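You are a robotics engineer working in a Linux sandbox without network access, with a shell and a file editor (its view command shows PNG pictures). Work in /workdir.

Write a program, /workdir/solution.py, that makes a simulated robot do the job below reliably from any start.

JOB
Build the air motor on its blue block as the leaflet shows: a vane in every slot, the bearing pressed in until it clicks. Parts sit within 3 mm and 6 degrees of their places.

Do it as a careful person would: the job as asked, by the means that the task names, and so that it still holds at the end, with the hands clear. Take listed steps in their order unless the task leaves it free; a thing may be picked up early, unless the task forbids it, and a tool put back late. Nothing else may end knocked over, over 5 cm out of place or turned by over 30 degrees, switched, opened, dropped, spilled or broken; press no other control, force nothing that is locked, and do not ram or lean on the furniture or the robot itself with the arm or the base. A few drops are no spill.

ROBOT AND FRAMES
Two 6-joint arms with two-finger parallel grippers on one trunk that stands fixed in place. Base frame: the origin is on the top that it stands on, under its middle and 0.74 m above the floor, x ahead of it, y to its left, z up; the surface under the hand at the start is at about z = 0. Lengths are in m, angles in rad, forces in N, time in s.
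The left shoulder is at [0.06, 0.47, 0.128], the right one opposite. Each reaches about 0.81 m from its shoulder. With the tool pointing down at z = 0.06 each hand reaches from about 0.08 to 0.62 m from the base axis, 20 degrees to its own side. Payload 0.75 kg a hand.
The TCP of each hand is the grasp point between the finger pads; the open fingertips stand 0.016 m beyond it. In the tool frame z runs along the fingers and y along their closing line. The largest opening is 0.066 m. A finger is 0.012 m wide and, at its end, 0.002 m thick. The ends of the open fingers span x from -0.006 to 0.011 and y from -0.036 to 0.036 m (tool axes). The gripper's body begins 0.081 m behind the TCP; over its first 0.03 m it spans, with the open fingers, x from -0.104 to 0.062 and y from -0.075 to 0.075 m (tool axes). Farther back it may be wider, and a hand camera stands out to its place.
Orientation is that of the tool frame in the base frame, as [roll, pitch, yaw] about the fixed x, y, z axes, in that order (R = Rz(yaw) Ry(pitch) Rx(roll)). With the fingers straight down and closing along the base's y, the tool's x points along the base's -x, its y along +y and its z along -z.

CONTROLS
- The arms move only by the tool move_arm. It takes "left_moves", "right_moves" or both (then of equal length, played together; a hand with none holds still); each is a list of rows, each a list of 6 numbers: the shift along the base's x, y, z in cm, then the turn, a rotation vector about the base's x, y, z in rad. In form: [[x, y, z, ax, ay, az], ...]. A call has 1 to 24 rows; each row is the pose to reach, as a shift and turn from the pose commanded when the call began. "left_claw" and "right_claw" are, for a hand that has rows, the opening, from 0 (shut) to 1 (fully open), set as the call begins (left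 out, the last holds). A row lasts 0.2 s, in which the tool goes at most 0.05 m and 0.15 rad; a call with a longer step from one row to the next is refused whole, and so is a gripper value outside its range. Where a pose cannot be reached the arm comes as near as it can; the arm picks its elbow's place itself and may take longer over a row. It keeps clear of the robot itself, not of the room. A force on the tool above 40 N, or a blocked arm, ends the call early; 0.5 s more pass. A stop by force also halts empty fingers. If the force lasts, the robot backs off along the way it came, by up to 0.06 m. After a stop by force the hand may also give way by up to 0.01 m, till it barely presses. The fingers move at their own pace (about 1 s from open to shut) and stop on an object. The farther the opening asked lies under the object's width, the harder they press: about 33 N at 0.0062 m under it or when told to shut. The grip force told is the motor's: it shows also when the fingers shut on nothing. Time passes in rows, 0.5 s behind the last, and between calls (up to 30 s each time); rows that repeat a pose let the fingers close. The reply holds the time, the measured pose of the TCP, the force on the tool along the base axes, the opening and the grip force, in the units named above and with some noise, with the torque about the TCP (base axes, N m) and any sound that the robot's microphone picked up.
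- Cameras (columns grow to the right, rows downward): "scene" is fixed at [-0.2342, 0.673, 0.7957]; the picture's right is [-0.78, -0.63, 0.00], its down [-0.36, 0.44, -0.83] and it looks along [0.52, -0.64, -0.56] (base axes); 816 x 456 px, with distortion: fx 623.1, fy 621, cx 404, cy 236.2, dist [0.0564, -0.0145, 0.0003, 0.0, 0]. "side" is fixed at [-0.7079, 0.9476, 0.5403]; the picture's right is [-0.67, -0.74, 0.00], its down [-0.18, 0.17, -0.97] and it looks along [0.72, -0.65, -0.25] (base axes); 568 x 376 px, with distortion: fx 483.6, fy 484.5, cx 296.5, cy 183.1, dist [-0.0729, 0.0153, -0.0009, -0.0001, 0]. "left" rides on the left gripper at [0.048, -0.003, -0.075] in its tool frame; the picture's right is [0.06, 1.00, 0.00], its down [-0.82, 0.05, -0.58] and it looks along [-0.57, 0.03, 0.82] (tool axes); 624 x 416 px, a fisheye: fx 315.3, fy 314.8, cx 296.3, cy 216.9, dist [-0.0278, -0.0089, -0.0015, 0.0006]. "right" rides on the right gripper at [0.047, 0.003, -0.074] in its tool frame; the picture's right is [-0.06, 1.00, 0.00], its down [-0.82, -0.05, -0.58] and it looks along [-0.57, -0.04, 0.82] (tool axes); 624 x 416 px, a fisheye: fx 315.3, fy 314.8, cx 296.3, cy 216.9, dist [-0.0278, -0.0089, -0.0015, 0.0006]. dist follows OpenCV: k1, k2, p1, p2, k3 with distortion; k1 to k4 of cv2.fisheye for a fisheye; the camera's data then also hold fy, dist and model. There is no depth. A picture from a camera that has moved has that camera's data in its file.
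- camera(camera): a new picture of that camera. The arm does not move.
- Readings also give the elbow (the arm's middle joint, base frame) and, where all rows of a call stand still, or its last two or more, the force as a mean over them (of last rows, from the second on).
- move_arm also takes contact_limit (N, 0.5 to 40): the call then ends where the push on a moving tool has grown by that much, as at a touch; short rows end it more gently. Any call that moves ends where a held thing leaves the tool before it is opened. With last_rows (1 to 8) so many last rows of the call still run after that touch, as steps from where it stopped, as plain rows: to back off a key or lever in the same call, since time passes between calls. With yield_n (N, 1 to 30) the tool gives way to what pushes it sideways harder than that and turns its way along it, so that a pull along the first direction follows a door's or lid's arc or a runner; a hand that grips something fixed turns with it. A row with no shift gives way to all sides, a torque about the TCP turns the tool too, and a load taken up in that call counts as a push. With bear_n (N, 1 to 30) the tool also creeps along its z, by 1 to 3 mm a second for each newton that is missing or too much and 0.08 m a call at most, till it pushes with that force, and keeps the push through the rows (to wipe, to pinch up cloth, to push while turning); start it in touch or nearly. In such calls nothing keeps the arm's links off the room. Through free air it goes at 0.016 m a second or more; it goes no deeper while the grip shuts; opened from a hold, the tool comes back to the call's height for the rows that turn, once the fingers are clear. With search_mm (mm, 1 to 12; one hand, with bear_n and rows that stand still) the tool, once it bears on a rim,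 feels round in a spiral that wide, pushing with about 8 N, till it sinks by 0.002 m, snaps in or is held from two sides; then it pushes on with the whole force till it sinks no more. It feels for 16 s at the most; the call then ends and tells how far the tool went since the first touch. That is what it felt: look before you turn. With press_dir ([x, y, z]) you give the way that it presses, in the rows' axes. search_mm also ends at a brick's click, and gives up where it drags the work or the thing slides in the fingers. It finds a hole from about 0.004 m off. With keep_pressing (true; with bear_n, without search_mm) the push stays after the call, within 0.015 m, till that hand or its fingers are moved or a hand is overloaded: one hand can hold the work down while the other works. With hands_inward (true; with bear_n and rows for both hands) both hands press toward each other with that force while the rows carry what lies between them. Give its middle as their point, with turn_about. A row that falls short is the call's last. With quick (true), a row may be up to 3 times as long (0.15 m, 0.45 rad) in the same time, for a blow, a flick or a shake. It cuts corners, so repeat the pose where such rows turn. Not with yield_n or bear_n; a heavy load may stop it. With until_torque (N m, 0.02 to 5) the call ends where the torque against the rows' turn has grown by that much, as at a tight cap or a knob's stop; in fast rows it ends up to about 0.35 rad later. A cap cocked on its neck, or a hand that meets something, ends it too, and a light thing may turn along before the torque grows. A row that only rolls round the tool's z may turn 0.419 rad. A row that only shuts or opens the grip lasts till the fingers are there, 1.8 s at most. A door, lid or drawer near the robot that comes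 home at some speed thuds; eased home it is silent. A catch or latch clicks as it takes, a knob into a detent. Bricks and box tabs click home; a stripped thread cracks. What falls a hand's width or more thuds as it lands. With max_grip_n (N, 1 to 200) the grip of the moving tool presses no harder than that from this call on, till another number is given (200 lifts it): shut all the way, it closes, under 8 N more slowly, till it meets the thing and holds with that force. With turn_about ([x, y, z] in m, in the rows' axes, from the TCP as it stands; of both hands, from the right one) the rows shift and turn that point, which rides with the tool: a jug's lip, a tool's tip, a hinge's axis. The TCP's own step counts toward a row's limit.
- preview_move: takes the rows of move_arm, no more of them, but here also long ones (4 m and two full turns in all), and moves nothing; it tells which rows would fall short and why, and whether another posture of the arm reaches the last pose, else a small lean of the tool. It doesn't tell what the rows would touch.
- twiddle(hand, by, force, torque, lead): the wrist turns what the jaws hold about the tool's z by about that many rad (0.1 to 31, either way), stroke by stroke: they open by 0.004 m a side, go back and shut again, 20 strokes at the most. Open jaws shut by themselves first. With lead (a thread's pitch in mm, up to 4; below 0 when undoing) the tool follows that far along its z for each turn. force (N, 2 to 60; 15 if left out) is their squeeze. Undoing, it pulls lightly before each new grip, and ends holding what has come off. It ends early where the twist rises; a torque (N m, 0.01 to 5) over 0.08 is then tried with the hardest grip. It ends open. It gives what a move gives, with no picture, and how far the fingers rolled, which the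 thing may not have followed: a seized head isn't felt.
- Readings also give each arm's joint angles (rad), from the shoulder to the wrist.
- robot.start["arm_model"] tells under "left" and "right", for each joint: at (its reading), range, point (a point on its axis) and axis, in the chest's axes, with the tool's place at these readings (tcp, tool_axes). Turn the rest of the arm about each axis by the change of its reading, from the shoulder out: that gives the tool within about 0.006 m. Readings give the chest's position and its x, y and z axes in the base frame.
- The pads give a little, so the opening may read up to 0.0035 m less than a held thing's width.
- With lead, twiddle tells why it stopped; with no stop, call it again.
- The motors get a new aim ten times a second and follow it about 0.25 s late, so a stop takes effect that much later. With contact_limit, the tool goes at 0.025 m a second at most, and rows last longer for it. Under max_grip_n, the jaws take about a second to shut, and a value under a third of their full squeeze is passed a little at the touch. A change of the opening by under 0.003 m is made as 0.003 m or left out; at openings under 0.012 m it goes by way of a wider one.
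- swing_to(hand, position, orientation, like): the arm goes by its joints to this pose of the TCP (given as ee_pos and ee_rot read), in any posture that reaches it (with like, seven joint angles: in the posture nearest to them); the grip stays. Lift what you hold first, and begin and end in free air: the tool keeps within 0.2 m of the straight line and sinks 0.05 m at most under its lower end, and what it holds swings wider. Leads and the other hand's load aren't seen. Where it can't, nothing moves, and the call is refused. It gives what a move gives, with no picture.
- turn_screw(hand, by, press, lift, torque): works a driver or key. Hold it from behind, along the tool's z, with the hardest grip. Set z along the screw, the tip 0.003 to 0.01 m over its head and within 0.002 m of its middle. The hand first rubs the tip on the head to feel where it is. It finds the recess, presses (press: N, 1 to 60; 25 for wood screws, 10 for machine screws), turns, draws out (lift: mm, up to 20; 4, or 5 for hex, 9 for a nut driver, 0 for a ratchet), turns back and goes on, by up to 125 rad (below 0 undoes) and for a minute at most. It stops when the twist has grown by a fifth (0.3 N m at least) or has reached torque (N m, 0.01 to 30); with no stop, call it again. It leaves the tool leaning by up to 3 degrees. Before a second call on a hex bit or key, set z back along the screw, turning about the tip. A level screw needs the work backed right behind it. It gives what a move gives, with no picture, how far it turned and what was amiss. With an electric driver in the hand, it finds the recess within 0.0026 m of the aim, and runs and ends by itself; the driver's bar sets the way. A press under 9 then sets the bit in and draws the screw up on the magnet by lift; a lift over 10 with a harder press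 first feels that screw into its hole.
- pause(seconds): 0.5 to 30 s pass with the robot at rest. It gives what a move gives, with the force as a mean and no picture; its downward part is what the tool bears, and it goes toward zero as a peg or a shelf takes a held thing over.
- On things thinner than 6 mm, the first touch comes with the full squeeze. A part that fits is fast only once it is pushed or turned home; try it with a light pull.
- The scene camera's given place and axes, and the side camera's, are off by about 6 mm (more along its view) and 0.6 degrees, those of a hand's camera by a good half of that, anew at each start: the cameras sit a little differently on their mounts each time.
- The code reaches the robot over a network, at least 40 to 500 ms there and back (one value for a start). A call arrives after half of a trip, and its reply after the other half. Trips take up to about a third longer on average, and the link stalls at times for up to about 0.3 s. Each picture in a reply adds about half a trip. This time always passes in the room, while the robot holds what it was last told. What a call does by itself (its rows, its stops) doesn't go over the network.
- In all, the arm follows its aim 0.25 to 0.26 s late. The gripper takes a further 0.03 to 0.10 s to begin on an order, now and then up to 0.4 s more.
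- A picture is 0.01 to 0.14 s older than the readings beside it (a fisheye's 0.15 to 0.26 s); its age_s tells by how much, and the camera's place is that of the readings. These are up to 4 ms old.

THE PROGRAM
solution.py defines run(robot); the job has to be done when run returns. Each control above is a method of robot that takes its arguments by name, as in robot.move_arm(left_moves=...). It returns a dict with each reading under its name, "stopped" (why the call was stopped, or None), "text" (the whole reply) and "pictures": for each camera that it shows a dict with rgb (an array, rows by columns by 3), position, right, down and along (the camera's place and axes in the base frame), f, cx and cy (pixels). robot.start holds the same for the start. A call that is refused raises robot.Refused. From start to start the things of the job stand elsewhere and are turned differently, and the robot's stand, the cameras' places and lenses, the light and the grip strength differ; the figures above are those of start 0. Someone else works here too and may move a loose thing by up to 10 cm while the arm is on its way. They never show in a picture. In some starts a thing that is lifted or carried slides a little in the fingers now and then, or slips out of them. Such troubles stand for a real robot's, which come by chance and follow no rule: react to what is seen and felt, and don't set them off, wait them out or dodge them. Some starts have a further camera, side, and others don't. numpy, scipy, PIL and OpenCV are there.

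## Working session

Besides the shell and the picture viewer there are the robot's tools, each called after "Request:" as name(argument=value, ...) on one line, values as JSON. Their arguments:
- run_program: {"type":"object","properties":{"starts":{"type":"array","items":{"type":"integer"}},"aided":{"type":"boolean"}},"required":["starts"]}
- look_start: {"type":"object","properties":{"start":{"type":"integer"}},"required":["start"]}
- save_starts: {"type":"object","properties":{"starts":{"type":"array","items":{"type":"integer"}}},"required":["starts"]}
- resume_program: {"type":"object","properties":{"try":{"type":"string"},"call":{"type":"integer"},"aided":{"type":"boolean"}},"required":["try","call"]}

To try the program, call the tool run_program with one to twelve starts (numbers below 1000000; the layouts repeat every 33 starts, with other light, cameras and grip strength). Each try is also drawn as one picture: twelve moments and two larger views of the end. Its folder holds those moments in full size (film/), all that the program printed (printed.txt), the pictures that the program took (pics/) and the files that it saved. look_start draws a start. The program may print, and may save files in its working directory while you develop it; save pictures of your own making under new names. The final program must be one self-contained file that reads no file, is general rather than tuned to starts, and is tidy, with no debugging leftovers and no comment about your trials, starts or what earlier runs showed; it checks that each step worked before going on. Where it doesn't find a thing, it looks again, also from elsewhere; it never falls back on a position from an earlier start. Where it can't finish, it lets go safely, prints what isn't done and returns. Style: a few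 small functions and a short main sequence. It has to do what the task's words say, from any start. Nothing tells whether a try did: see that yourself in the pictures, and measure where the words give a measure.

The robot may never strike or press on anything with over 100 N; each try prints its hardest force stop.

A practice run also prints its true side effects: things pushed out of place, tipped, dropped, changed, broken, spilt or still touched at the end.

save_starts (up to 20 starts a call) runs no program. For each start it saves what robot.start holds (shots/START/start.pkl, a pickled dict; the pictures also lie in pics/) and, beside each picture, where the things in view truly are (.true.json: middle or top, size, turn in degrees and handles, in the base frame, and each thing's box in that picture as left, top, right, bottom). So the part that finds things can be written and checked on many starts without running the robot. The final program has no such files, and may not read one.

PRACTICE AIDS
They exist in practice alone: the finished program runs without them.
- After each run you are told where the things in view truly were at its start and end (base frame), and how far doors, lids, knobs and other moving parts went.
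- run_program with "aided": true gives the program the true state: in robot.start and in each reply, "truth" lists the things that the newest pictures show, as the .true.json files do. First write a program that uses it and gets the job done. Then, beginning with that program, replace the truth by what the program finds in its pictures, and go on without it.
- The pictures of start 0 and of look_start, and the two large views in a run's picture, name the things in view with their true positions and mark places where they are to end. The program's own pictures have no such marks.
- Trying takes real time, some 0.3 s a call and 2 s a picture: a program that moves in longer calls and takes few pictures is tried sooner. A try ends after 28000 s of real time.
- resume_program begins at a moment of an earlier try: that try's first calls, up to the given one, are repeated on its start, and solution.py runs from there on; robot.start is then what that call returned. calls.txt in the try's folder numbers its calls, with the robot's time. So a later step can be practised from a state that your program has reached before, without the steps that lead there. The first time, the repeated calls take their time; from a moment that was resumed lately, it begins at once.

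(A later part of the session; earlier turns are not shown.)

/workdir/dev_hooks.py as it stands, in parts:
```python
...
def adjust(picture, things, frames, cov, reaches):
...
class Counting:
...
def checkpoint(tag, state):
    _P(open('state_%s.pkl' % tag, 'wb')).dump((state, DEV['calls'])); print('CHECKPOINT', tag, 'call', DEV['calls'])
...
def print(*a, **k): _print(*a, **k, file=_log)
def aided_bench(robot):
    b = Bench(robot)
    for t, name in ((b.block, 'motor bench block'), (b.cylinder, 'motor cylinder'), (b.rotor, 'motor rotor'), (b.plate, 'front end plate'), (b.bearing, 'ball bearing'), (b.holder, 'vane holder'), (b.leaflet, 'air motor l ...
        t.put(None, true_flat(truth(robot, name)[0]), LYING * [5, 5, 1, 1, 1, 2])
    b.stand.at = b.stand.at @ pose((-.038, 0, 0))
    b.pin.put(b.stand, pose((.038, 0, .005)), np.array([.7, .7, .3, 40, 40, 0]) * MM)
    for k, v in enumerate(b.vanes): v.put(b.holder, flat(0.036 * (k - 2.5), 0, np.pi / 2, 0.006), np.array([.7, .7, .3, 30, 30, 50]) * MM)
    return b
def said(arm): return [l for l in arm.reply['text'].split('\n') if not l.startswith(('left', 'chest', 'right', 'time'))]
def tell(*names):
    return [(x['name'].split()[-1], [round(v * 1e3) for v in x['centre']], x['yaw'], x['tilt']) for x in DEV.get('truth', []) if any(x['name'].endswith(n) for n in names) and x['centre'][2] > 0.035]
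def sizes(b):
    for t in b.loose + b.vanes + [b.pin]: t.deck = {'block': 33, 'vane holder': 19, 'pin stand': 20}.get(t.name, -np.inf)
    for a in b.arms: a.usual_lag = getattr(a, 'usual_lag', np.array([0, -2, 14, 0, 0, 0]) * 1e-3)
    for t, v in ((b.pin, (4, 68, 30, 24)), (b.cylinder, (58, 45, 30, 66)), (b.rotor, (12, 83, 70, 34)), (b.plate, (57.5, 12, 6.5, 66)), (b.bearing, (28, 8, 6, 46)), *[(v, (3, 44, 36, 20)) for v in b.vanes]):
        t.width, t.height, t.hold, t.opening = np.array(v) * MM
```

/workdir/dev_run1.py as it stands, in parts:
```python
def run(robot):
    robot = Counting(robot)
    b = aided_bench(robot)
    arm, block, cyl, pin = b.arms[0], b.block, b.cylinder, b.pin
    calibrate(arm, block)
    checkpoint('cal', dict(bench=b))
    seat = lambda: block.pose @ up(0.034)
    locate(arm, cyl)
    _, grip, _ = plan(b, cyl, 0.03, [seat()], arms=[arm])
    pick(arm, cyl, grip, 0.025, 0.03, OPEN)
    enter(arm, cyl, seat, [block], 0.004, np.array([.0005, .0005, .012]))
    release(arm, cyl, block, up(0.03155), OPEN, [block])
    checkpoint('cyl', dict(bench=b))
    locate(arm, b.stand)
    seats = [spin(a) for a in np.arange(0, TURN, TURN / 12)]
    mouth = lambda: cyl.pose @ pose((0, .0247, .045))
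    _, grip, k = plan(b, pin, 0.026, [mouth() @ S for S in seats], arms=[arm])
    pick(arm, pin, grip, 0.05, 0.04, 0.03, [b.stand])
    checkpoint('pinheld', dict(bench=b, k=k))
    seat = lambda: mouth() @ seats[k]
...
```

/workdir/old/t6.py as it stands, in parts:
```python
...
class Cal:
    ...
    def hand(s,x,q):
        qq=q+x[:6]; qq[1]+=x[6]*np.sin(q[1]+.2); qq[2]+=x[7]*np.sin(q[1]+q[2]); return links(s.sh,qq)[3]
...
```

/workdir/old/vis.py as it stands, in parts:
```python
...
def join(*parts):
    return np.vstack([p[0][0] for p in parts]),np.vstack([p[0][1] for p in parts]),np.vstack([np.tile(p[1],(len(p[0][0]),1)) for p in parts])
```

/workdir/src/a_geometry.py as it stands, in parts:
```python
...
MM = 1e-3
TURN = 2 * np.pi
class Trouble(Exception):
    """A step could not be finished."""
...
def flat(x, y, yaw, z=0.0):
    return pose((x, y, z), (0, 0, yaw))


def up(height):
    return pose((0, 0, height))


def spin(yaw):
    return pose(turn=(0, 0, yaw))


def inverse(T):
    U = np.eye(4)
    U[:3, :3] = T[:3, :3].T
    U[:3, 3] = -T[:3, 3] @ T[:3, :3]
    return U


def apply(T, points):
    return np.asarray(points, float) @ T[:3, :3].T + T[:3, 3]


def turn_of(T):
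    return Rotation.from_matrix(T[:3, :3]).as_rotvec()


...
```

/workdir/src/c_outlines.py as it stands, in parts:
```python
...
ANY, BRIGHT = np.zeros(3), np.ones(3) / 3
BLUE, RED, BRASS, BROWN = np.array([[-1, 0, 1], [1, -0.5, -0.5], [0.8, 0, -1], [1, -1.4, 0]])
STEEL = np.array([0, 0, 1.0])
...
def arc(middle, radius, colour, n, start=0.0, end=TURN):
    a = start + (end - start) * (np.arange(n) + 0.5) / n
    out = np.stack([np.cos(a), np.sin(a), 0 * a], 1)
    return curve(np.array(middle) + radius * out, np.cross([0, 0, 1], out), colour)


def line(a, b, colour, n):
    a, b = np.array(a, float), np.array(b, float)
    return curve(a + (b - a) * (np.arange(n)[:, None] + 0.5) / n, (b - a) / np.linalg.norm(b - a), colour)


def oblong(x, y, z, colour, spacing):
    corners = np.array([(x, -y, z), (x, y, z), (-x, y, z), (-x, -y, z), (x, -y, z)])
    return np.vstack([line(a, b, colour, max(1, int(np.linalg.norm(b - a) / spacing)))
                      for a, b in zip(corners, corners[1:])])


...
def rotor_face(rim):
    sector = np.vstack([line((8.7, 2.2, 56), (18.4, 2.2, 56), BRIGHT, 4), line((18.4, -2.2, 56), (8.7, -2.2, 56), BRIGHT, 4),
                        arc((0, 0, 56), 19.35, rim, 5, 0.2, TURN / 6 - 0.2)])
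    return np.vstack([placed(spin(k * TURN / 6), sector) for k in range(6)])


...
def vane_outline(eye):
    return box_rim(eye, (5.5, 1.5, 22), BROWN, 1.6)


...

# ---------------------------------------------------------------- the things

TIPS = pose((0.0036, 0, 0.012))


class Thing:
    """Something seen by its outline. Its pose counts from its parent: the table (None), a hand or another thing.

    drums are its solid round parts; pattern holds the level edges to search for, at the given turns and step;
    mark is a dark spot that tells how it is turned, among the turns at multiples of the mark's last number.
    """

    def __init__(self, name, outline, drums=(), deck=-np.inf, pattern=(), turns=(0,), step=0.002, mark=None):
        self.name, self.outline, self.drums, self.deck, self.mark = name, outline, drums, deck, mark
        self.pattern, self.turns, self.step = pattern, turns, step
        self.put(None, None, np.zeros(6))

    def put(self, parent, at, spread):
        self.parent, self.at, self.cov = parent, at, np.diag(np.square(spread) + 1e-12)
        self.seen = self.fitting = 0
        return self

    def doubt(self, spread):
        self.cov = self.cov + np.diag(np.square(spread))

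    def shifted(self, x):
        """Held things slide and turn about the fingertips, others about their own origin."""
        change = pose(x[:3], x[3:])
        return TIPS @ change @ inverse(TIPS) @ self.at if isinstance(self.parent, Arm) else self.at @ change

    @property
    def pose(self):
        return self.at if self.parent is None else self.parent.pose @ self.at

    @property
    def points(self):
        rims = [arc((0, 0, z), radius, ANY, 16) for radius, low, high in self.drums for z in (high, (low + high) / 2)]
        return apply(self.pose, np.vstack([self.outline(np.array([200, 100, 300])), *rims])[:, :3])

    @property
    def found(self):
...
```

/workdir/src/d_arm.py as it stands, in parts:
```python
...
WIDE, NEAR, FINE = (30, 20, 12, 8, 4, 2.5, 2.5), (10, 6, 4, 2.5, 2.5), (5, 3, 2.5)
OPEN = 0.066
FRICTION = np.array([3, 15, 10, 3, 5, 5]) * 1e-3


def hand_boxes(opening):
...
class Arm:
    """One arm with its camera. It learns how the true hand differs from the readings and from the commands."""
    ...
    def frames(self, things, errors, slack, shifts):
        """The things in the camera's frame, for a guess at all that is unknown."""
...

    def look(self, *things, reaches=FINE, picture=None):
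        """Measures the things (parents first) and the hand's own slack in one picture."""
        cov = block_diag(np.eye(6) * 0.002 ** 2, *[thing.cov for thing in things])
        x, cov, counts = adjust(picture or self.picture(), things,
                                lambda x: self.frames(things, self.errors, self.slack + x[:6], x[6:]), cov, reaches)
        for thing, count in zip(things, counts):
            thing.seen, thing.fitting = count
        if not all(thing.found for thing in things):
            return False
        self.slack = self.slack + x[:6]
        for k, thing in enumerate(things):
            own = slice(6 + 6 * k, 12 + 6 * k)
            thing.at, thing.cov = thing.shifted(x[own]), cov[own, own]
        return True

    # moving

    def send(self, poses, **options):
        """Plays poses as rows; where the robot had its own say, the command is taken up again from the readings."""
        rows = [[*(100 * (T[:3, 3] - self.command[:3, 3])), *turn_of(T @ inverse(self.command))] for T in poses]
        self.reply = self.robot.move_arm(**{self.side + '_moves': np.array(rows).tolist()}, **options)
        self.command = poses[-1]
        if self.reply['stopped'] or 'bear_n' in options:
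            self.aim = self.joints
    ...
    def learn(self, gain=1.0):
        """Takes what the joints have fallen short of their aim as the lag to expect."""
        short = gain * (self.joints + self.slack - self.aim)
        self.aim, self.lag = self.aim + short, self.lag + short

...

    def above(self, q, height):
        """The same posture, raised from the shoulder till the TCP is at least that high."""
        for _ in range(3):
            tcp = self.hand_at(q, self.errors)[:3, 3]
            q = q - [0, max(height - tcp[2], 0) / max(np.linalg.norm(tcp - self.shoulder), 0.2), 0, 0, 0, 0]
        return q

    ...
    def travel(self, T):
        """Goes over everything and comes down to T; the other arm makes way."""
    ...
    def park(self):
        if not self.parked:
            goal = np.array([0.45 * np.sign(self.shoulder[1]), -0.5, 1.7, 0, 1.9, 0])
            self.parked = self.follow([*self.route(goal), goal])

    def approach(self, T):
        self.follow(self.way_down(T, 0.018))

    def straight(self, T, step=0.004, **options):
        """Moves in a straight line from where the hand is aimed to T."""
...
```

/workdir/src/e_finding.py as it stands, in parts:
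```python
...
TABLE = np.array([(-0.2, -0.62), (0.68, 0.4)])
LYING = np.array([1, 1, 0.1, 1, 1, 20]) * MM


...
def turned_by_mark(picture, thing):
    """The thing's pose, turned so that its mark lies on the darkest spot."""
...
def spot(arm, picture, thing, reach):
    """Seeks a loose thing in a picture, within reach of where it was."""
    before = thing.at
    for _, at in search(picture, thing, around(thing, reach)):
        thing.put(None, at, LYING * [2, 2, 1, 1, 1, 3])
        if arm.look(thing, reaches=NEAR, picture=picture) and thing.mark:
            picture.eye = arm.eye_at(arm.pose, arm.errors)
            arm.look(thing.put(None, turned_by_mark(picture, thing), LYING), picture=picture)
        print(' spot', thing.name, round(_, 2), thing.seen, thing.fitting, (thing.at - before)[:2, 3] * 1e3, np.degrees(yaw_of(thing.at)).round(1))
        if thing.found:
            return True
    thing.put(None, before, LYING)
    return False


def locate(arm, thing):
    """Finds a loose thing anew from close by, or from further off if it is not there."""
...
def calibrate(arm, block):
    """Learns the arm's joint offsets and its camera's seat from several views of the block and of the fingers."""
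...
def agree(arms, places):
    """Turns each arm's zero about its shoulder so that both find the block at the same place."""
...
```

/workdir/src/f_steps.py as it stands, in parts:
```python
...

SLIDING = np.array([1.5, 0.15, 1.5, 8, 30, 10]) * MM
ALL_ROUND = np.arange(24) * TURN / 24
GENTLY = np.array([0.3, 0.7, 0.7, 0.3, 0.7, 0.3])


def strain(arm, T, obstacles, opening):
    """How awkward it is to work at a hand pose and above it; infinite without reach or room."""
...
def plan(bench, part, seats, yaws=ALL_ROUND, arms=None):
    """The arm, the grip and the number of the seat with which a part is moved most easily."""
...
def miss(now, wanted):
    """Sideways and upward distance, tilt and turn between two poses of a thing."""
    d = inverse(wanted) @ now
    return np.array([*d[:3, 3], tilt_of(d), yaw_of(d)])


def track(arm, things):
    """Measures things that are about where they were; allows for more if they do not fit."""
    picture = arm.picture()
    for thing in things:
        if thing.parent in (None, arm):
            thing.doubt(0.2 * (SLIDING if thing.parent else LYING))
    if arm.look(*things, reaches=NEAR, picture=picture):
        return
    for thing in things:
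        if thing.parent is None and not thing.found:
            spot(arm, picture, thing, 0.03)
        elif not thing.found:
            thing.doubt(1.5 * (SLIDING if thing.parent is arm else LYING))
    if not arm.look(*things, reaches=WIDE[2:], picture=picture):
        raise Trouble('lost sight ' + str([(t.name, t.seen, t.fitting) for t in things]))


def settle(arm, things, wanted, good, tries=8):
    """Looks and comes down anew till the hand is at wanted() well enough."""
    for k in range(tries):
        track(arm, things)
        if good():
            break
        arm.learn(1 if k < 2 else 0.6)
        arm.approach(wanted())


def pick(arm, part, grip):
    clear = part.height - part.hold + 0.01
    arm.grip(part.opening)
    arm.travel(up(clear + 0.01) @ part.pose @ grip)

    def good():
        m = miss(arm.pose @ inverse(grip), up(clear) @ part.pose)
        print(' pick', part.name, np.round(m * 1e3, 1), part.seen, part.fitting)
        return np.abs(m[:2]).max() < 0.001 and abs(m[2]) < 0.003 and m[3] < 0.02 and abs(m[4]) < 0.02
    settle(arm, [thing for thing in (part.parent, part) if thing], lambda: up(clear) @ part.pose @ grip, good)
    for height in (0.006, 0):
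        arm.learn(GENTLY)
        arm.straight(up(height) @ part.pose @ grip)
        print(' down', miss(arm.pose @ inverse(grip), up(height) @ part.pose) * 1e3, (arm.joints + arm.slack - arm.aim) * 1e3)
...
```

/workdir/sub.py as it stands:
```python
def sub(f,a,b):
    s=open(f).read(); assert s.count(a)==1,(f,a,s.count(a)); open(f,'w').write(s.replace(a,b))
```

```bash
cd /workdir && python - <<'E'
from sub import sub
s=open('src/c_outlines.py').read()
a=s.index('# ---------------------------------------------------------------- the things')
s=s[:a]+'''# ---------------------------------------------------------------- the things

TIPS = pose((0.0036, 0, 0.012))
LYING = np.array([1, 1, 0.1, 1, 1, 20]) * MM
SLIDING = np.array([1.5, 0.15, 1.5, 8, 30, 10]) * MM
STANDING = np.array([0.4, 0.4, 0.3, 30, 30, 0]) * MM


class Thing:
    """Something seen by its outline. Its pose counts from its parent: the table (None), a hand or another thing.

    drums are its solid round parts (radius, low, high), and deck hides what sticks in it below that height.
    pattern holds the level edges to search for, at the given turns and step. mark is a dark spot that tells how
    it is turned, among the multiples of the mark's last number. size is a part's width between the fingers,
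    its height, the height at which it is held and the opening to take it with.
    """

    def __init__(self, name, outline, drums=(), deck=-np.inf, pattern=(), turns=(0,), step=0.002, mark=None, size=(0, 0, 0, 0)):
        self.name, self.outline, self.drums, self.deck = name, outline, drums, deck
        self.pattern, self.turns, self.step, self.mark = pattern, turns, step, mark
        self.width, self.height, self.hold, self.opening = np.array(size) * MM
        self.put(None, None, np.zeros(6))

    def put(self, parent, at, spread):
        self.parent, self.at, self.cov = parent, at, np.diag(np.square(spread) + 1e-12)
        self.seen = self.fitting = 0
        return self

    def doubt(self, share):
        self.cov = self.cov + np.diag(np.square(share * (SLIDING if self.held else LYING)))

    def shifted(self, x):
        """Held things slide and turn about the fingertips, others about their own origin."""
        change = pose(x[:3], x[3:])
        return TIPS @ change @ inverse(TIPS) @ self.at if self.held else self.at @ change

    @property
    def held(self):
        return isinstance(self.parent, Arm)

    @property
    def pose(self):
        return self.at if self.parent is None else self.parent.pose @ self.at

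    @property
    def points(self):
        rims = [arc((0, 0, z), radius, ANY, 16) for radius, low, high in self.drums for z in (high, (low + high) / 2)]
        return apply(self.pose, np.vstack([self.outline(np.array([200, 100, 300])), *rims])[:, :3])

    @property
    def found(self):
        return self.fitting >= max(0.45 * self.seen - 4, 20 if self.parent is None else 6 * self.held)


class Bench:
    """The two arms and what is known of the things on the table."""

    def __init__(self, robot):
        self.robot, self.arms = robot, [Arm(robot, side, self) for side in ('right', 'left')]
        self.leaflet = Thing('leaflet', leaflet_outline, turns=np.arange(-2, -1.15, 0.02), step=0.005, pattern=[
            line((-210, -96, 2), (210, -96, 2), STEEL, 30), line((210, 57, 262), (-210, 57, 262), STEEL, 30)])
        self.block = Thing('block', block_outline, deck=33, turns=np.arange(0, np.pi, 0.06), step=0.003,
                           pattern=[oblong(60, 55, 34, BLUE, 8), arc((0, 0, 32), 29, -BLUE, 30)],
                           mark=(0, 24.7, 31.5, np.pi / 2))
        self.holder = Thing('vane holder', vane_holder_outline, deck=19, turns=np.arange(0, np.pi, 0.04), step=0.003,
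                            pattern=[oblong(112, 23, 18, -BLUE, 7)])
        self.stand = Thing('pin stand', pin_stand_outline, deck=20, turns=np.arange(0, np.pi, 0.06), step=0.003,
                           pattern=[oblong(65, 32, 19, -BLUE, 7)], mark=(-30, 0, 19, np.pi))
        self.cylinder = Thing('cylinder', cylinder_outline, [(29, 0, 45)], turns=np.arange(8) * TURN / 8, pattern=[
            arc((0, 0, 45), 29, -BRIGHT, 30), arc((0, 0, 0), 29, -BRIGHT, 30), arc((0, 0, 45), 29, BLUE, 24),
            arc((0, -3, 45), 23.5, -BLUE, 24)], mark=(0, 24.7, 45, 0.01), size=(58, 45, 30, 66))
        self.plate = Thing('front plate', plate_outline, [(28.7, 0, 12)], step=0.0015, pattern=[
            arc((0, 0, 12), 29, BLUE, 40), arc((0, 0, 12), 29, BRIGHT, 30), arc((0, 0, 6), 6.5, -BRIGHT, 12)],
            mark=(0, 24.7, 12, 0.01), size=(57.5, 12, 6.5, 66))
        self.rotor = Thing('rotor', rotor_outline, [(19.3, 12, 56), (6, 0, 82)], turns=np.arange(8) * TURN / 48, step=0.0015,
                           pattern=[rotor_face(STEEL), arc((0, 0, 56), 19.5, BLUE, 24)], size=(12, 83, 70, 34))
        self.bearing = Thing('bearing', bearing_outline, [(13.8, 0, 8)], step=0.0012, size=(28, 8, 6, 46),
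                             pattern=[arc((0, 0, 8), 11.8, RED, 30), arc((0, 0, 8), 7.8, -RED, 20)])
        self.loose = [self.block, self.holder, self.stand, self.cylinder, self.plate, self.rotor, self.bearing]
        self.pin = Thing('pin', pin_outline, [(2, 0, 68)], size=(4, 68, 30, 24))
        self.pin.put(self.stand, pose((0.038, 0, 0.005)), STANDING * 1.5)
        self.vanes = [Thing('vane', vane_outline, size=(3, 44, 36, 20)).put(
            self.holder, flat(0.036 * (k - 2.5), 0, np.pi / 2, 0.006), STANDING + 2 * LYING * [0.2, 0.2, 0, 0, 0, 1]) for k in range(6)]
        self.stack = [self.block]

    def obstacles(self, *but):
        """Points on the camera pole and on all known things that are not in a hand."""
        pole = [arc((0, 0, z), 46 if z < 60 else 22, ANY, 12)[:, :3] for z in range(20, 700, 20)]
        things = [thing for thing in [self.leaflet, *self.loose, self.pin, *self.vanes]
                  if thing not in but and not thing.held and (thing.parent or thing).at is not None]
        return np.vstack(pole + [thing.points for thing in things])


'''
open('src/c_outlines.py','w').write(s)
sub('src/e_finding.py','''LYING = np.array([1, 1, 0.1, 1, 1, 20]) * MM
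''','')
s=open('src/d_arm.py').read()
a=s.index('    def look(self'); b=s.index('    # moving')
s=s[:a]+'''    def fit(self, picture, things, reaches):
        cov = block_diag(np.eye(6) * 0.002 ** 2, *[thing.cov for thing in things])
        x, cov, counts = adjust(picture, things, lambda x: self.frames(things, self.errors, self.slack + x[:6], x[6:]), cov, reaches)
        for thing, count in zip(things, counts):
            thing.seen, thing.fitting = count
        return x, cov

    def look(self, picture, things, reaches=FINE):
        """Measures the things (parents first) and the hand's own slack in one picture, if all of them fit."""
        x, cov = self.fit(picture, things, reaches)
        if not all(thing.found for thing in things):
            return False
        self.slack = self.slack + x[:6]
        for k, thing in enumerate(things):
            own = slice(6 + 6 * k, 12 + 6 * k)
            thing.at, thing.cov = thing.shifted(x[own]), cov[own, own]
        return True

'''+s[b:]
open('src/d_arm.py','w').write(s)
sub('src/e_finding.py','arm.look(thing, reaches=NEAR, picture=picture)','arm.look(picture, [thing], NEAR)')
sub('src/e_finding.py','arm.look(thing.put(None, turned_by_mark(picture, thing), LYING), picture=picture)','arm.look(picture, [thing.put(None, turned_by_mark(picture, thing), LYING)])')

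s=open('src/f_steps.py').read()
a=s.index('def track(')
s=s[:a].replace('''SLIDING = np.array([1.5, 0.15, 1.5, 8, 30, 10]) * MM
''','')+'''def track(arm, things):
    """Measures things that are about where they were; allows for more if they do not fit."""
    picture = arm.picture()
    for thing in things:
        thing.doubt(0.2)
    if arm.look(picture, things, NEAR):
        return picture
    for thing in [thing for thing in things if not thing.found]:
        if thing.parent is None:
            spot(arm, picture, thing, 0.03)
        else:
            thing.doubt(1.5)
    if not arm.look(picture, things, WIDE[2:]):
        print('lost sight', [(t.name, t.seen, t.fitting) for t in things])
        raise Trouble('the ' + ' and the '.join(thing.name for thing in things if not thing.found) + ' cannot be seen')
    return picture


def settle(arm, things, wanted, point, tolerance):
    """Looks and comes down anew till the hand is at wanted(); the tolerance holds for a frame that rides with it."""
    for k in range(9):
        track(arm, things)
        off = miss(arm.pose @ point(), wanted() @ point())
        print(' settle', things[-1].name, np.round(off * 1e3, 2), [(t.seen, t.fitting) for t in things], np.round(np.sqrt(np.diag(things[-1].cov)) * 1e3, 2))
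        if np.all(np.abs(off) < np.array(tolerance) * MM * (1 + 0.1 * k)):
            return
        arm.learn(1 if k < 2 else 0.6)
        arm.approach(wanted())
    raise Trouble('the hand does not settle')


def reach_for(arm, part, grip, opening, things):
    """Brings the open fingers down round a part."""
    clear = part.height - apply(grip, TIPS[:3, 3])[2] + 0.01
    arm.grip(opening)
    arm.travel(up(clear + 0.012) @ part.pose @ grip)
    settle(arm, things, lambda: up(clear) @ part.pose @ grip, lambda: inverse(grip) @ up(part.hold), (1, 1, 3, 20, 20))
    for height in (0.006, 0):
        arm.learn(GENTLY)
        arm.straight(up(height) @ part.pose @ grip)
        print(' down', miss(arm.pose @ inverse(grip) @ up(part.hold), up(height) @ part.pose @ up(part.hold)) * 1e3, (arm.joints + arm.slack - arm.aim) * 1e3)


def grasp(arm, part, grip):
    reach_for(arm, part, grip, part.opening, arm.bench.stack if part in arm.bench.stack else
              [thing for thing in (part.parent, part) if thing])
    arm.grip(0)
    print(' width', arm.opening, arm.reply[arm.side + '_grip_force'])
    if not arm.holds(part):
        raise Trouble(f'the fingers missed the {part.name}')


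def pick(arm, part, grip):
    grasp(arm, part, grip)
    off = inverse(TIPS) @ inverse(arm.pose) @ part.pose @ grip @ TIPS
    before = TIPS @ pose(off[:3, 3] * [1, 0, 1], turn_of(off) * [0, 1, part.name != 'vane']) @ inverse(grip @ TIPS)
    part.put(arm, before, SLIDING)
    arm.rise(0.04)
    track(arm, [part])
    print(' held', part.seen, part.fitting, np.round((part.at[:3, 3] - before[:3, 3]) * 1e3, 1), np.round(turn_of(part.at @ inverse(before)) * 1e3), np.round(np.sqrt(np.diag(part.cov)) * 1e3, 2), tell(part.name))


def peek(arm, part, height):
    """Measures how the pin leans, from beside the held part."""
    bench = arm.bench
    over = bench.block.pose @ up(height) @ inverse(part.at)
    back, side = -np.cross([0, 0, 1], over[:3, 1]), over[:3, 1]
    aside = bench.pin.pose[:3, 3] * [1, 1, 0] - bench.block.pose[:3, 3] * [1, 1, 0] - 0.012 * back
    views = [pose(aside + sign * 0.042 * side) @ over for sign in (1, -1)]
    arm.travel(min(views, key=lambda T: strain(arm, T, bench.obstacles(), part.width)))
    bench.pin.cov = np.diag(STANDING ** 2 + 1e-12)
    track(arm, bench.stack + [part])
    print(' peek', bench.pin.seen, bench.pin.fitting, apply(bench.pin.at, [0, 0, .068]) * 1e3, np.sqrt(np.diag(bench.pin.cov)) * 1e3, tell('pin'))


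def lower(arm, part, place, stops):
    """Lowers the part from stop to stop, taking aim at each; tells whether it got to the last."""
    free = arm.push
    for height in stops:
        arm.learn(GENTLY)
        arm.straight(place(height) @ inverse(part.at), 0.002)
        track(arm, arm.bench.stack + [part])
        short = miss(part.pose, place(height))[2]
        print(' lower', part.name, round(height * 1e3, 1), np.round(miss(part.pose, place(height)) * 1e3, 2), np.round(arm.push - free, 1), [(t.seen, t.fitting) for t in arm.bench.stack + [part]], tell(part.name)[-1:])
        if arm.push - free > 6 and short > 0.001:
            break
    return height + short < max(stops[-1], -0.001) + 0.003


def insert(arm, part, parent, home, stops, tolerance):
    """Takes aim at the first stop and lowers the part through the others; draws back and aims anew where it sticks."""
    bench, stops = arm.bench, np.array(stops) * MM

    def place(height):
        shift = np.append(nudge @ arm.pose[:2, :2].T * MM, height)
        if part.mark:
            top = apply(bench.pin.at, [0, 0, bench.pin.height])
            share = np.clip((home[2, 3] + height - top[2] + 0.027) / 0.02, 0, 1)
            shift += share * bench.block.pose[:3, :3] @ ((top - PIN_HOME[:3, 3]) * [1, 1, 0])
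        return pose(shift) @ parent.pose @ home

    for nudge in NUDGES:
        if part.mark:
            peek(arm, part, home[2, 3] + stops[0] + 0.01)
        arm.travel(place(stops[0] + 0.01) @ inverse(part.at))
        settle(arm, bench.stack + [part], lambda: place(stops[0]) @ inverse(part.at), lambda: part.at, tolerance)
        if lower(arm, part, place, stops[1:]):
            return
        arm.straight(place(stops[0] + 0.005) @ inverse(part.at), 0.002)
    raise Trouble(f'the {part.name} does not go in')


def height_of(arm, part, heights):
    """At which of these heights over its place a part shows best."""
    picture, home, scores = track(arm, arm.bench.stack), part.at, []
    for height in heights:
        part.at = up(height) @ home
        arm.fit(picture, arm.bench.stack + [part], FINE)
        scores.append(2 * part.fitting - part.seen)
    print(' heights', scores)
    part.at = up(heights[np.argmax(scores)]) @ home
    return heights[np.argmax(scores)] if max(scores) > 0 else np.inf


def let_go(arm, part):
    arm.grip(part.width + 0.012)
    arm.rise(0.045)
    arm.grip(OPEN)


def install(bench, part, parent, homes, stops, tolerance, yaws=ALL_ROUND):
    """Moves a part to the handiest of its homes on the parent."""
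    arm, grip, k = plan(bench, part, [up(max(stops[-1], 0) * MM) @ parent.pose @ home for home in homes], yaws)
    pick(arm, part, grip)
    insert(arm, part, parent, homes[k], stops, tolerance)
    part.put(parent, homes[k], STANDING if part is bench.pin else LYING * [0.6, 0.6, 5, 1, 1, 1])
    let_go(arm, part)
    return arm


def confirm(arm, part):
    home = part.at
    arm.bench.stack.append(part)
    track(arm, arm.bench.stack)
    print(' placed', part.name, miss(part.at, home) * 1e3, [(t.seen, t.fitting) for t in arm.bench.stack], tell(part.name))


# ---------------------------------------------------------------- the steps of the leaflet

PIN_HOME = pose((0, 0.0247, 0.0197))
NUDGES = np.array([(0, 0), (0, 0), (0.7, 0), (-0.7, 0), (0, 0.6), (0, -0.6), (1.4, 0), (-1.4, 0)])


def set_pin(bench):
    homes = [PIN_HOME @ spin(yaw) for yaw in ALL_ROUND[::2]]
    confirm(install(bench, bench.pin, bench.block, homes, (15, 7, 2, -2), (0.4, 0.4, 2, 20, 100)), bench.pin)


def set_cylinder(bench):
    stops = (61, 53, 46, 37, 27, 17, 8, 2, -3)
    confirm(install(bench, bench.cylinder, bench.block, [up(0.031)], stops, (0.35, 0.35, 2, 15, 10)), bench.cylinder)


def set_rotor(bench):
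    homes = [flat(0, 0, yaw, 0.0203) for yaw in ALL_ROUND[::4]]
    stops = (60, 49, 41, 31, 21, 14, 8, 2, -3)
    confirm(install(bench, bench.rotor, bench.block, homes, stops, (1, 1, 3, 20, 20)), bench.rotor)


def set_vane(bench):
    vane = next(vane for vane in bench.vanes if vane.parent is not bench.rotor)
    homes = [spin(yaw) @ flat(0.0143, 0, half, 0.011) for yaw in ALL_ROUND[::4] for half in (0, np.pi)]
    homes = [home for home in homes if all(np.linalg.norm((other.at - home)[:2, 3]) > 0.008
                                           for other in bench.vanes if other.parent is bench.rotor)]
    arm = install(bench, vane, bench.rotor, homes, (49, 41, 32), (0.7, 0.45, 2, 20, 20), (0, np.pi))
    print(' placed vane', height_of(arm, vane, np.arange(0, 33, 4) * MM), tell('vane'))


def set_plate(bench):
    stops = (31, 22, 14, 8, 2, -3)
    confirm(install(bench, bench.plate, bench.block, [up(0.076)], stops, (0.7, 0.7, 2, 15, 10)), bench.plate)


def set_bearing(bench):
    homes = [flat(0, 0, yaw, 0.082) for yaw in ALL_ROUND[::2]]
    arm = install(bench, bench.bearing, bench.block, homes, (25, 16, 10, 6), (0.6, 0.6, 2, 20, 100))
    print(' placed bearing', height_of(arm, bench.bearing, np.arange(0, 21, 2) * MM), tell('bearing'))


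def press_bearing(bench):
    bearing = bench.bearing
    bearing.hold, bearing.opening, bearing.width = 0.016, 0.019, 0.013
    arm, grip, _ = plan(bench, bearing, [bearing.pose])
    bearing.height = 0.02
    reach_for(arm, bearing, grip, 0.019, bench.stack + [bearing])
    for force in (8, 16, 24, 30):
        arm.send([arm.command] * 10, bear_n=force, press_dir=[0, 0, -1])
        print(' press', force, miss(arm.pose @ inverse(grip), bearing.pose) * 1e3, arm.reply[arm.side + '_ft_force'], tell('bearing'), said(arm), list(arm.reply))
    arm.rise(0.05)
    arm.grip(OPEN)
    bearing.at = up(0.082 - bearing.at[2, 3]) @ bearing.at
    print(' pressed bearing', height_of(arm, bench.bearing, np.arange(-2, 9, 1) * MM), tell('bearing'))
'''
open('src/f_steps.py','w').write(s)
sub('src/d_arm.py','''    def above(self, q, height):''','''    def holds(self, part):
        return max(part.width - 0.003, 0.0009) < self.opening < part.width + 0.002

    def rise(self, height):
        self.learn(GENTLY)
        self.straight(up(height) @ self.pose, 0.006)

    def above(self, q, height):''')
sub('src/f_steps.py','''GENTLY = np.array([0.3, 0.7, 0.7, 0.3, 0.7, 0.3])
''','')
sub('src/d_arm.py','''FRICTION = np.array([3, 15, 10, 3, 5, 5]) * 1e-3
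''','''FRICTION = np.array([3, 15, 10, 3, 5, 5]) * 1e-3
GENTLY = np.array([0.3, 0.7, 0.7, 0.3, 0.7, 0.3])
''')
s=open('dev_hooks.py').read()
a=s.index('def sizes(b):'); s=s[:a]
a=s.index("    b.pin.put(b.stand, pose"); b=s.index("    return b\n")
s=s[:a]+s[b:]
open('dev_hooks.py','w').write(s)
open('dev_run1.py','w').write('''def run(robot):
    robot = Counting(robot)
    b = aided_bench(robot)
    places = [calibrate(arm, b.block) for arm in b.arms]
    agree(b.arms, places); print([a.errors[0] for a in b.arms], [p[:2, 3] * 1e3 for p in places])
    for t in b.loose:
        locate(min(b.arms, key=lambda a: np.linalg.norm(a.shoulder - t.pose[:3, 3])), t)
    for k, step in enumerate([set_pin, set_cylinder, set_rotor] + [set_vane] * 6 + [set_plate, set_bearing, press_bearing]):
        checkpoint('s%d' % k, dict(bench=b))
        step(b)
    for arm in b.arms: arm.park()
''')
E
./build.sh dev_hooks.py dev_run1.py
```

```text
(no output)
```

Request:
run_program(starts=[0], aided=true)

```text
start 0: the program crashed; ended at 369 s after 165 calls; force stops 0; side effects: motor cylinder is still touched; picture: runs/027_start0/film.png
truly, at the start (base frame, m): motor bench block middle [0.304, -0.149, 0.017], turned 176.0 degrees; motor cylinder middle [0.36, -0.007, 0.023], turned 37.0 degrees; dowel pin middle [0.164, 0.082, 0.039], turned -120.0 degrees; motor rotor middle [0.117, -0.018, 0.042], turned -88.0 degrees; rotor vane middle [0.266, -0.291, 0.028], turned 23.0 degrees; rotor vane middle [0.279, -0.324, 0.028], turned 23.0 degrees; rotor vane middle [0.293, -0.357, 0.028], turned 23.0 degrees; rotor vane middle [0.307, -0.391, 0.028], turned 23.0 degrees; rotor vane middle [0.321, -0.424, 0.028], turned 23.0 degrees; rotor vane middle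 [0.335, -0.457, 0.028], turned 23.0 degrees; front end plate middle [0.127, -0.32, 0.006], turned 47.0 degrees; ball bearing middle [0.512, -0.399, 0.004], turned 157.0 degrees; vane holder middle [0.3, -0.374, 0.009], turned -67.0 degrees; fuse stand middle [0.275, 0.74, 0.007], turned 0.0 degrees; air motor leaflet middle [0.565, -0.068, 0.133], turned -88.0 degrees
truly, at the end (base frame, m): motor bench block middle [0.304, -0.149, 0.017], turned 176.0 degrees; motor cylinder middle [0.303, -0.147, 0.064], turned -177.0 degrees; dowel pin middle [0.302, -0.18, 0.055], turned -125.0 degrees; motor rotor middle [0.117, -0.018, 0.042], turned -88.0 degrees; rotor vane middle [0.266, -0.291, 0.028], turned 23.0 degrees; rotor vane middle [0.279, -0.324, 0.028], turned 23.0 degrees; rotor vane middle [0.293, -0.357, 0.028], turned 23.0 degrees; rotor vane middle [0.307, -0.391, 0.028], turned 23.0 degrees; rotor vane middle [0.321, -0.424, 0.028], turned 23.0 degrees; rotor vane middle [0.335, -0.457, 0.028], turned 23.0 degrees; front end plate middle [0.127, -0.32, 0.006], turned 47.0 degrees; ball bearing middle [0.512, -0.399, 0.004], turned 157.0 degrees; vane holder middle [0.3, -0.374, 0.009], turned -67.0 degrees; air motor leaflet middle [0.565, -0.068, 0.133], turned -88.0 degrees; rotor holder middle [0.183, 0.115, 0.01], turned -120.0 degrees; fuse stand middle [0.275, 0.74, 0.007], turned 0.0 degrees
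Traceback (most recent call last):
  File "solution.py", line 1089, in run
    step(b)
    ~~~~^^^
  File "solution.py", line 979, in set_cylinder
    confirm(install(bench, bench.cylinder, bench.block, [up(0.031)], stops, (0.35, 0.35, 2, 15, 10)), bench.cylinder)
            ~~~~~~~^^^^^^^^^^^^^^^^^^^^^^^^^^^^^^^^^^^^^^^^^^^^^^^^^^^^^^^^^^^^^^^^^^^^^^^^^^^^^^^^^
  File "solution.py", line 953, in install
    insert(arm, part, parent, homes[k], stops, tolerance)
    ~~~~~~^^^^^^^^^^^^^^^^^^^^^^^^^^^^^^^^^^^^^^^^^^^^^^^
  File "solution.py", line 925, in insert
    if lower(arm, part, place, stops[1:]):
       ~~~~~^^^^^^^^^^^^^^^^^^^^^^^^^^^^^
  File "solution.py", line 900, in lower
    track(arm, arm.bench.stack + [part])
    ~~~~~^^^^^^^^^^^^^^^^^^^^^^^^^^^^^^^
  File "solution.py", line 833, in track
    raise Trouble('the ' + ' and the '.join(thing.name for thing in things if not thing.found) + ' cannot be seen')
<run_path>.Trouble: the pin cannot be seen
```

```bash
cd /workdir && cat > lg.sh <<'E'
#!/bin/bash
# lg.sh RUN [grep -v pattern]: short log
f=$(ls -d /workdir/runs/$1* | tail -1)/log.txt
sed -E 's/(\[[0-9]+ c[0-9]+\])+(\[[0-9]+ c[0-9]+\])/\2/; s/ +/ /g; s/\[ /[/g; s/, /,/g' $f | grep -Ev "${2:-^ down|^ width}" | cut -c1-${3:-190}
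E
chmod +x lg.sh; ./lg.sh 027 "^ down|^ width|settle vane|lower vane"
```

```text
[1 c3]calibrate [(163,163),(76,75)] [2.2 -0.4 -4.3 -27.1 2.1 4.7 -0. -1.2 2.7 -1.4 -8.9 1.6 -0.7 -1.3]
[2 c6]calibrate [(165,157),(76,76)] [0.4 -0.5 -3.5 -30.5 0.3 -52. -0.1 -1.3 2.6 -1.4 -8.9 1.9 -0.4 -1.3]
[3 c9]calibrate [(168,168),(76,76)] [-8.6 -0.4 -3.8 -31.7 1.6 -48.9 -0. -1.3 2.6 -1.3 -8.9 2.3 0.1 -1.5]
[4 c11]calibrate [(168,168),(76,70)] [-7.6 -0.3 -3.7 -31.3 1. -50.1 0. -1.3 2.6 -1.3 -8.9 2.6 0.2 -1.4]
[5 c14]calibrate [(168,165),(76,76)] [-9.3 -0.5 -3.6 -31.4 1.1 -49.5 -0.2 -1.2 2.6 -1.3 -8.9 2.6 0. -1.4]
[6 c17]calibrate [(161,159),(76,68)] [-10.1 -0.7 -3. -30.9 0.8 -49.3 -0.2 -1.4 2.6 -1.3 -8.9 2.7 -0. -1.4]
[7 c25]calibrate [(158,155),(76,71)] [-0.1 -0.5 -4.6 -1.8 -9.3 -4.9 -0.1 -1.3 -1.2 -0.9 1.3 -1.5 4. 2.8]
[8 c27]calibrate [(161,154),(76,73)] [0.7 -0.7 -3.6 3.3 -9. -20. -0.1 -0.9 -1.4 -1. 1.3 -2.3 5.8 2.7]
[9 c29]calibrate [(159,157),(76,75)] [-2.4 -0.8 -3.6 2.3 -8. -20.1 -0.1 -0.8 -1.5 -1. 1.3 -2.7 7.1 2.7]
[10 c31]calibrate [(162,159),(76,73)] [-3.1 -0.7 -3.6 2.8 -7.6 -23.8 -0.1 -0.8 -1.5 -1.1 1.3 -3.3 7.6 2.6]
[11 c33]calibrate [(156,144),(76,68)] [-2.6 -0.8 -3.8 2.4 -7.1 -22.5 -0.2 -0.9 -1.6 -1.1 1.3 -3.4 7.7 2.5]
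[12 c35]calibrate [(168,146),(76,74)] [-5. -1. -3.6 7.1 -7. -34.4 -0.2 -0.8 -1.6 -1.1 1.3 -3.3 7.9 2.5]
[np.float64(0.01258026145357494),np.float64(-0.0030221783883622485)] [array([311.4 ,-155.01]),array([302.77,-149.86])]
[14 c42] spot block 0.8 160 160 [1.61 0.74] 176.4
[15 c45] spot vane holder 0.78 106 76 [2.31 -1.52] 112.6
[17 c51] spot pin stand 0.72 90 89 [0.25 -2.11] -120.0
[19 c58] spot cylinder 0.74 134 119 [-0.55 -0.79] 36.8
[21 c62] spot front plate 0.79 92 92 [0.88 -0.19] 47.0
[22 c65] spot rotor 0.51 126 114 [-0.04 -1.32] 31.1
[23 c69] spot bearing 0.93 78 76 [-0.32 -0.26] -0.0
CHECKPOINT s0 call 69
plan pin right 0.12 lean 0.15 [1.36 0.71 1.11 0.06 1.18 -0.16] [0.83 0.15 1.97 0.15 0.91 -0.69]
[24 c73] settle pin [1.71 1.08 8.73 40. 2.94] [(63,59),(42,40)] [0.57 0.31 0.45 6.16 10.35 4. ]
[25 c75] settle pin [-0.15 0.51 -1.5 6.8 -5.19] [(60,55),(42,39)] [0.59 0.31 0.45 5.42 9.9 5.66]
[26 c80] held 33 25 [-1.7 0.2 -1.6] [-6. 7. 1.] [0.97 0.1 0.9 3.87 25.88 10.04] [('pin',[164,83,77],-119.0,0)]
[27 c84] settle pin [-2.44 -1.35 14.25 46.33 2.87] [(101,95),(33,30)] [0.64 0.08 0.85 2.86 10.63 10.08]
[28 c86] settle pin [-0.61 -0.26 -0.55 2.14 -2.9 ] [(86,80),(32,31)] [0.62 0.08 0.8 2.55 10.07 10.08]
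[29 c88] settle pin [0.67 1.48 -0.24 2.61 -0.36] [(83,75),(32,28)] [0.62 0.07 0.77 2.43 10.82 10.16]
[30 c90] settle pin [1.28 0.62 -0.27 4.08 1.75] [(84,74),(32,28)] [0.62 0.07 0.74 2.39 11.62 10.3 ]
[31 c92] settle pin [-0.57 -0.9 0.64 1.59 -0.06] [(89,80),(32,32)] [0.56 0.07 0.72 2.31 9.39 10.44]
[32 c94] settle pin [-0.6 0.34 0.4 4.1 -1.18] [(87,80),(32,30)] [0.57 0.07 0.7 2.32 9.84 10.58]
[33 c96] settle pin [0.6 -0.4 0.19 6.82 1.65] [(87,78),(32,27)] [0.58 0.07 0.69 2.31 10.86 10.73]
[34 c98] lower pin 7.0 [-1.39 -0.68 0.01 2.48 4.1 ] 5.4 [(83,69),(23,23)] [('pin',[302,-174,61],-123.0,1)]
[35 c100] lower pin 2.0 [-2.04 -0.68 2.67 14.42 2.94] 7.7 [(83,68),(23,23)] [('pin',[302,-174,58],-123.0,1)]
[36 c103] settle pin [1.19 1.95 9.96 14.8 5.02] [(92,88),(33,32)] [0.52 0.07 0.66 2.36 8.89 11.19]
[37 c105] settle pin [0.17 -0.64 0.55 6.62 -1.59] [(88,79),(33,30)] [0.52 0.07 0.66 2.31 8.79 11.36]
[38 c107] settle pin [0.07 -1.36 -1.2 7.92 4.64] [(83,76),(33,30)] [0.52 0.07 0.65 2.33 8.9 11.52]
[39 c109] settle pin [0.06 1.34 -0.49 6.28 -2.2 ] [(85,77),(33,29)] [0.54 0.07 0.65 2.28 9.99 11.67]
[40 c111] settle pin [-0.86 0.09 -0.84 1.21 -5.21] [(87,78),(32,31)] [0.51 0.07 0.65 2.37 8.82 11.82]
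[41 c113] settle pin [0.19 0.05 0.71 1.65 -2.98] [(86,79),(32,28)] [0.54 0.07 0.64 2.39 10.03 11.97]
[42 c115] lower pin 7.0 [-1.16 -0.48 -0.11 4.89 0.06] 1.7 [(83,70),(24,24)] [('pin',[302,-175,61],-123.0,1)]
[43 c117] lower pin 2.0 [-1.43 -0.51 2.7 13.61 1.81] 5.3 [(81,66),(24,24)] [('pin',[302,-175,59],-123.0,2)]
[44 c119] lower pin -2.0 [-1.49 -0.8 3.55 8.3 3.41] 7.6 [(78,62),(24,24)] [('pin',[302,-174,56],-123.0,2)]
[45 c123] placed pin [-0.06 -0.02 -0. 10.2 -0. ] [(147,144),(44,43)] [('pin',[302,-174,56],-123.0,2)]
CHECKPOINT s1 call 123
plan cylinder right 1.45 lean 0.0 [0.98 0.79 0.97 0.03 1.39 1.71] [0.91 0.26 1.76 0.03 1.12 -0.8 ]
[46 c128] settle cylinder [-1.23 0.67 6.41 26.02 -10.2 ] [(134,109)] [0.44 0.63 0.1 0.95 0.96 4.26]
[47 c130] settle cylinder [-0.26 0.42 -0.68 3.99 1.73] [(134,107)] [0.39 0.57 0.1 0.93 0.95 3.94]
[48 c135] held 118 84 [-0.6 -0.1 -0.1] [0. -31. 4.] [0.13 0.04 0.23 2.45 1.76 9.53] [('cylinder',[359,-8,52],40.0,2)]
[50 c138] peek 1 0 [0.39 24.16 87.69] [0.45 0.44 0.3 29.85 30. 4. ] [('pin',[302,-174,56],-123.0,2)]
[51 c141] settle cylinder [-2.04 -1.58 7.66 2.83 2.95] [(85,84),(33,27),(121,51)] [0.12 0.05 0.25 3.42 2.66 10.88]
[53 c143] settle cylinder [-0.87 3.38 -1.83 85.07 -4.78] [(69,68),(0,0),(121,65)] [0.16 0.06 0.32 2.98 2.34 14.57]
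[55 c145] settle cylinder [0.17 0.42 -3.44 46.74 -7.96] [(85,84),(23,20),(123,84)] [0.14 0.05 0.28 2.91 2.2 15.69]
[56 c147] settle cylinder [0.32 0.73 -1.12 14.04 -5.53] [(85,84),(27,24),(122,82)] [0.12 0.04 0.24 2.33 1.97 13.17]
[57 c149] settle cylinder [-0.94 0.13 -1.29 3.95 -8.25] [(83,80),(30,26),(122,83)] [0.12 0.03 0.23 2.16 2.08 12.16]
[58 c151] settle cylinder [0.07 0.73 0.74 5.59 -2.02] [(81,80),(30,25),(123,86)] [0.12 0.03 0.22 2.07 2.02 11.02]
[59 c153] settle cylinder [0.15 -0.53 0.16 5.73 3.06] [(83,81),(33,27),(123,85)] [0.12 0.03 0.22 2.06 2.01 10.64]
[60 c155] lower cylinder 53.0 [0.22 -1.3 -1.38 0.7 1.46] -1.6 [(81,80),(29,26),(123,83)] [('cylinder',[302,-150,104],-178.0,0)]
[61 c157] lower cylinder 46.0 [0.6 -0.29 -0.58 2.4 -3.85] -1.1 [(79,75),(22,10),(123,88)] [('cylinder',[302,-151,98],-178.0,0)]
[63 c159] lower cylinder 37.0 [0.32 -0.74 -0.45 2.66 -0.91] -0.6 [(78,75),(29,12),(122,87)] [('cylinder',[303,-150,89],-177.0,0)]
[64 c161] lower cylinder 27.0 [0.11 -0.8 0.71 0.85 -2.8 ] -0.7 [(74,70),(42,15),(121,82)] [('cylinder',[304,-148,81],-177.0,0)]
[66 c163] lower cylinder 17.0 [0.34 -2.02 0.94 7.52 -0.73] -0.5 [(76,69),(43,16),(122,81)] [('cylinder',[303,-147,71],-177.0,0)]
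[68 c165]lost sight [('block',77,70),('pin',43,8),('cylinder',121,74)]
```

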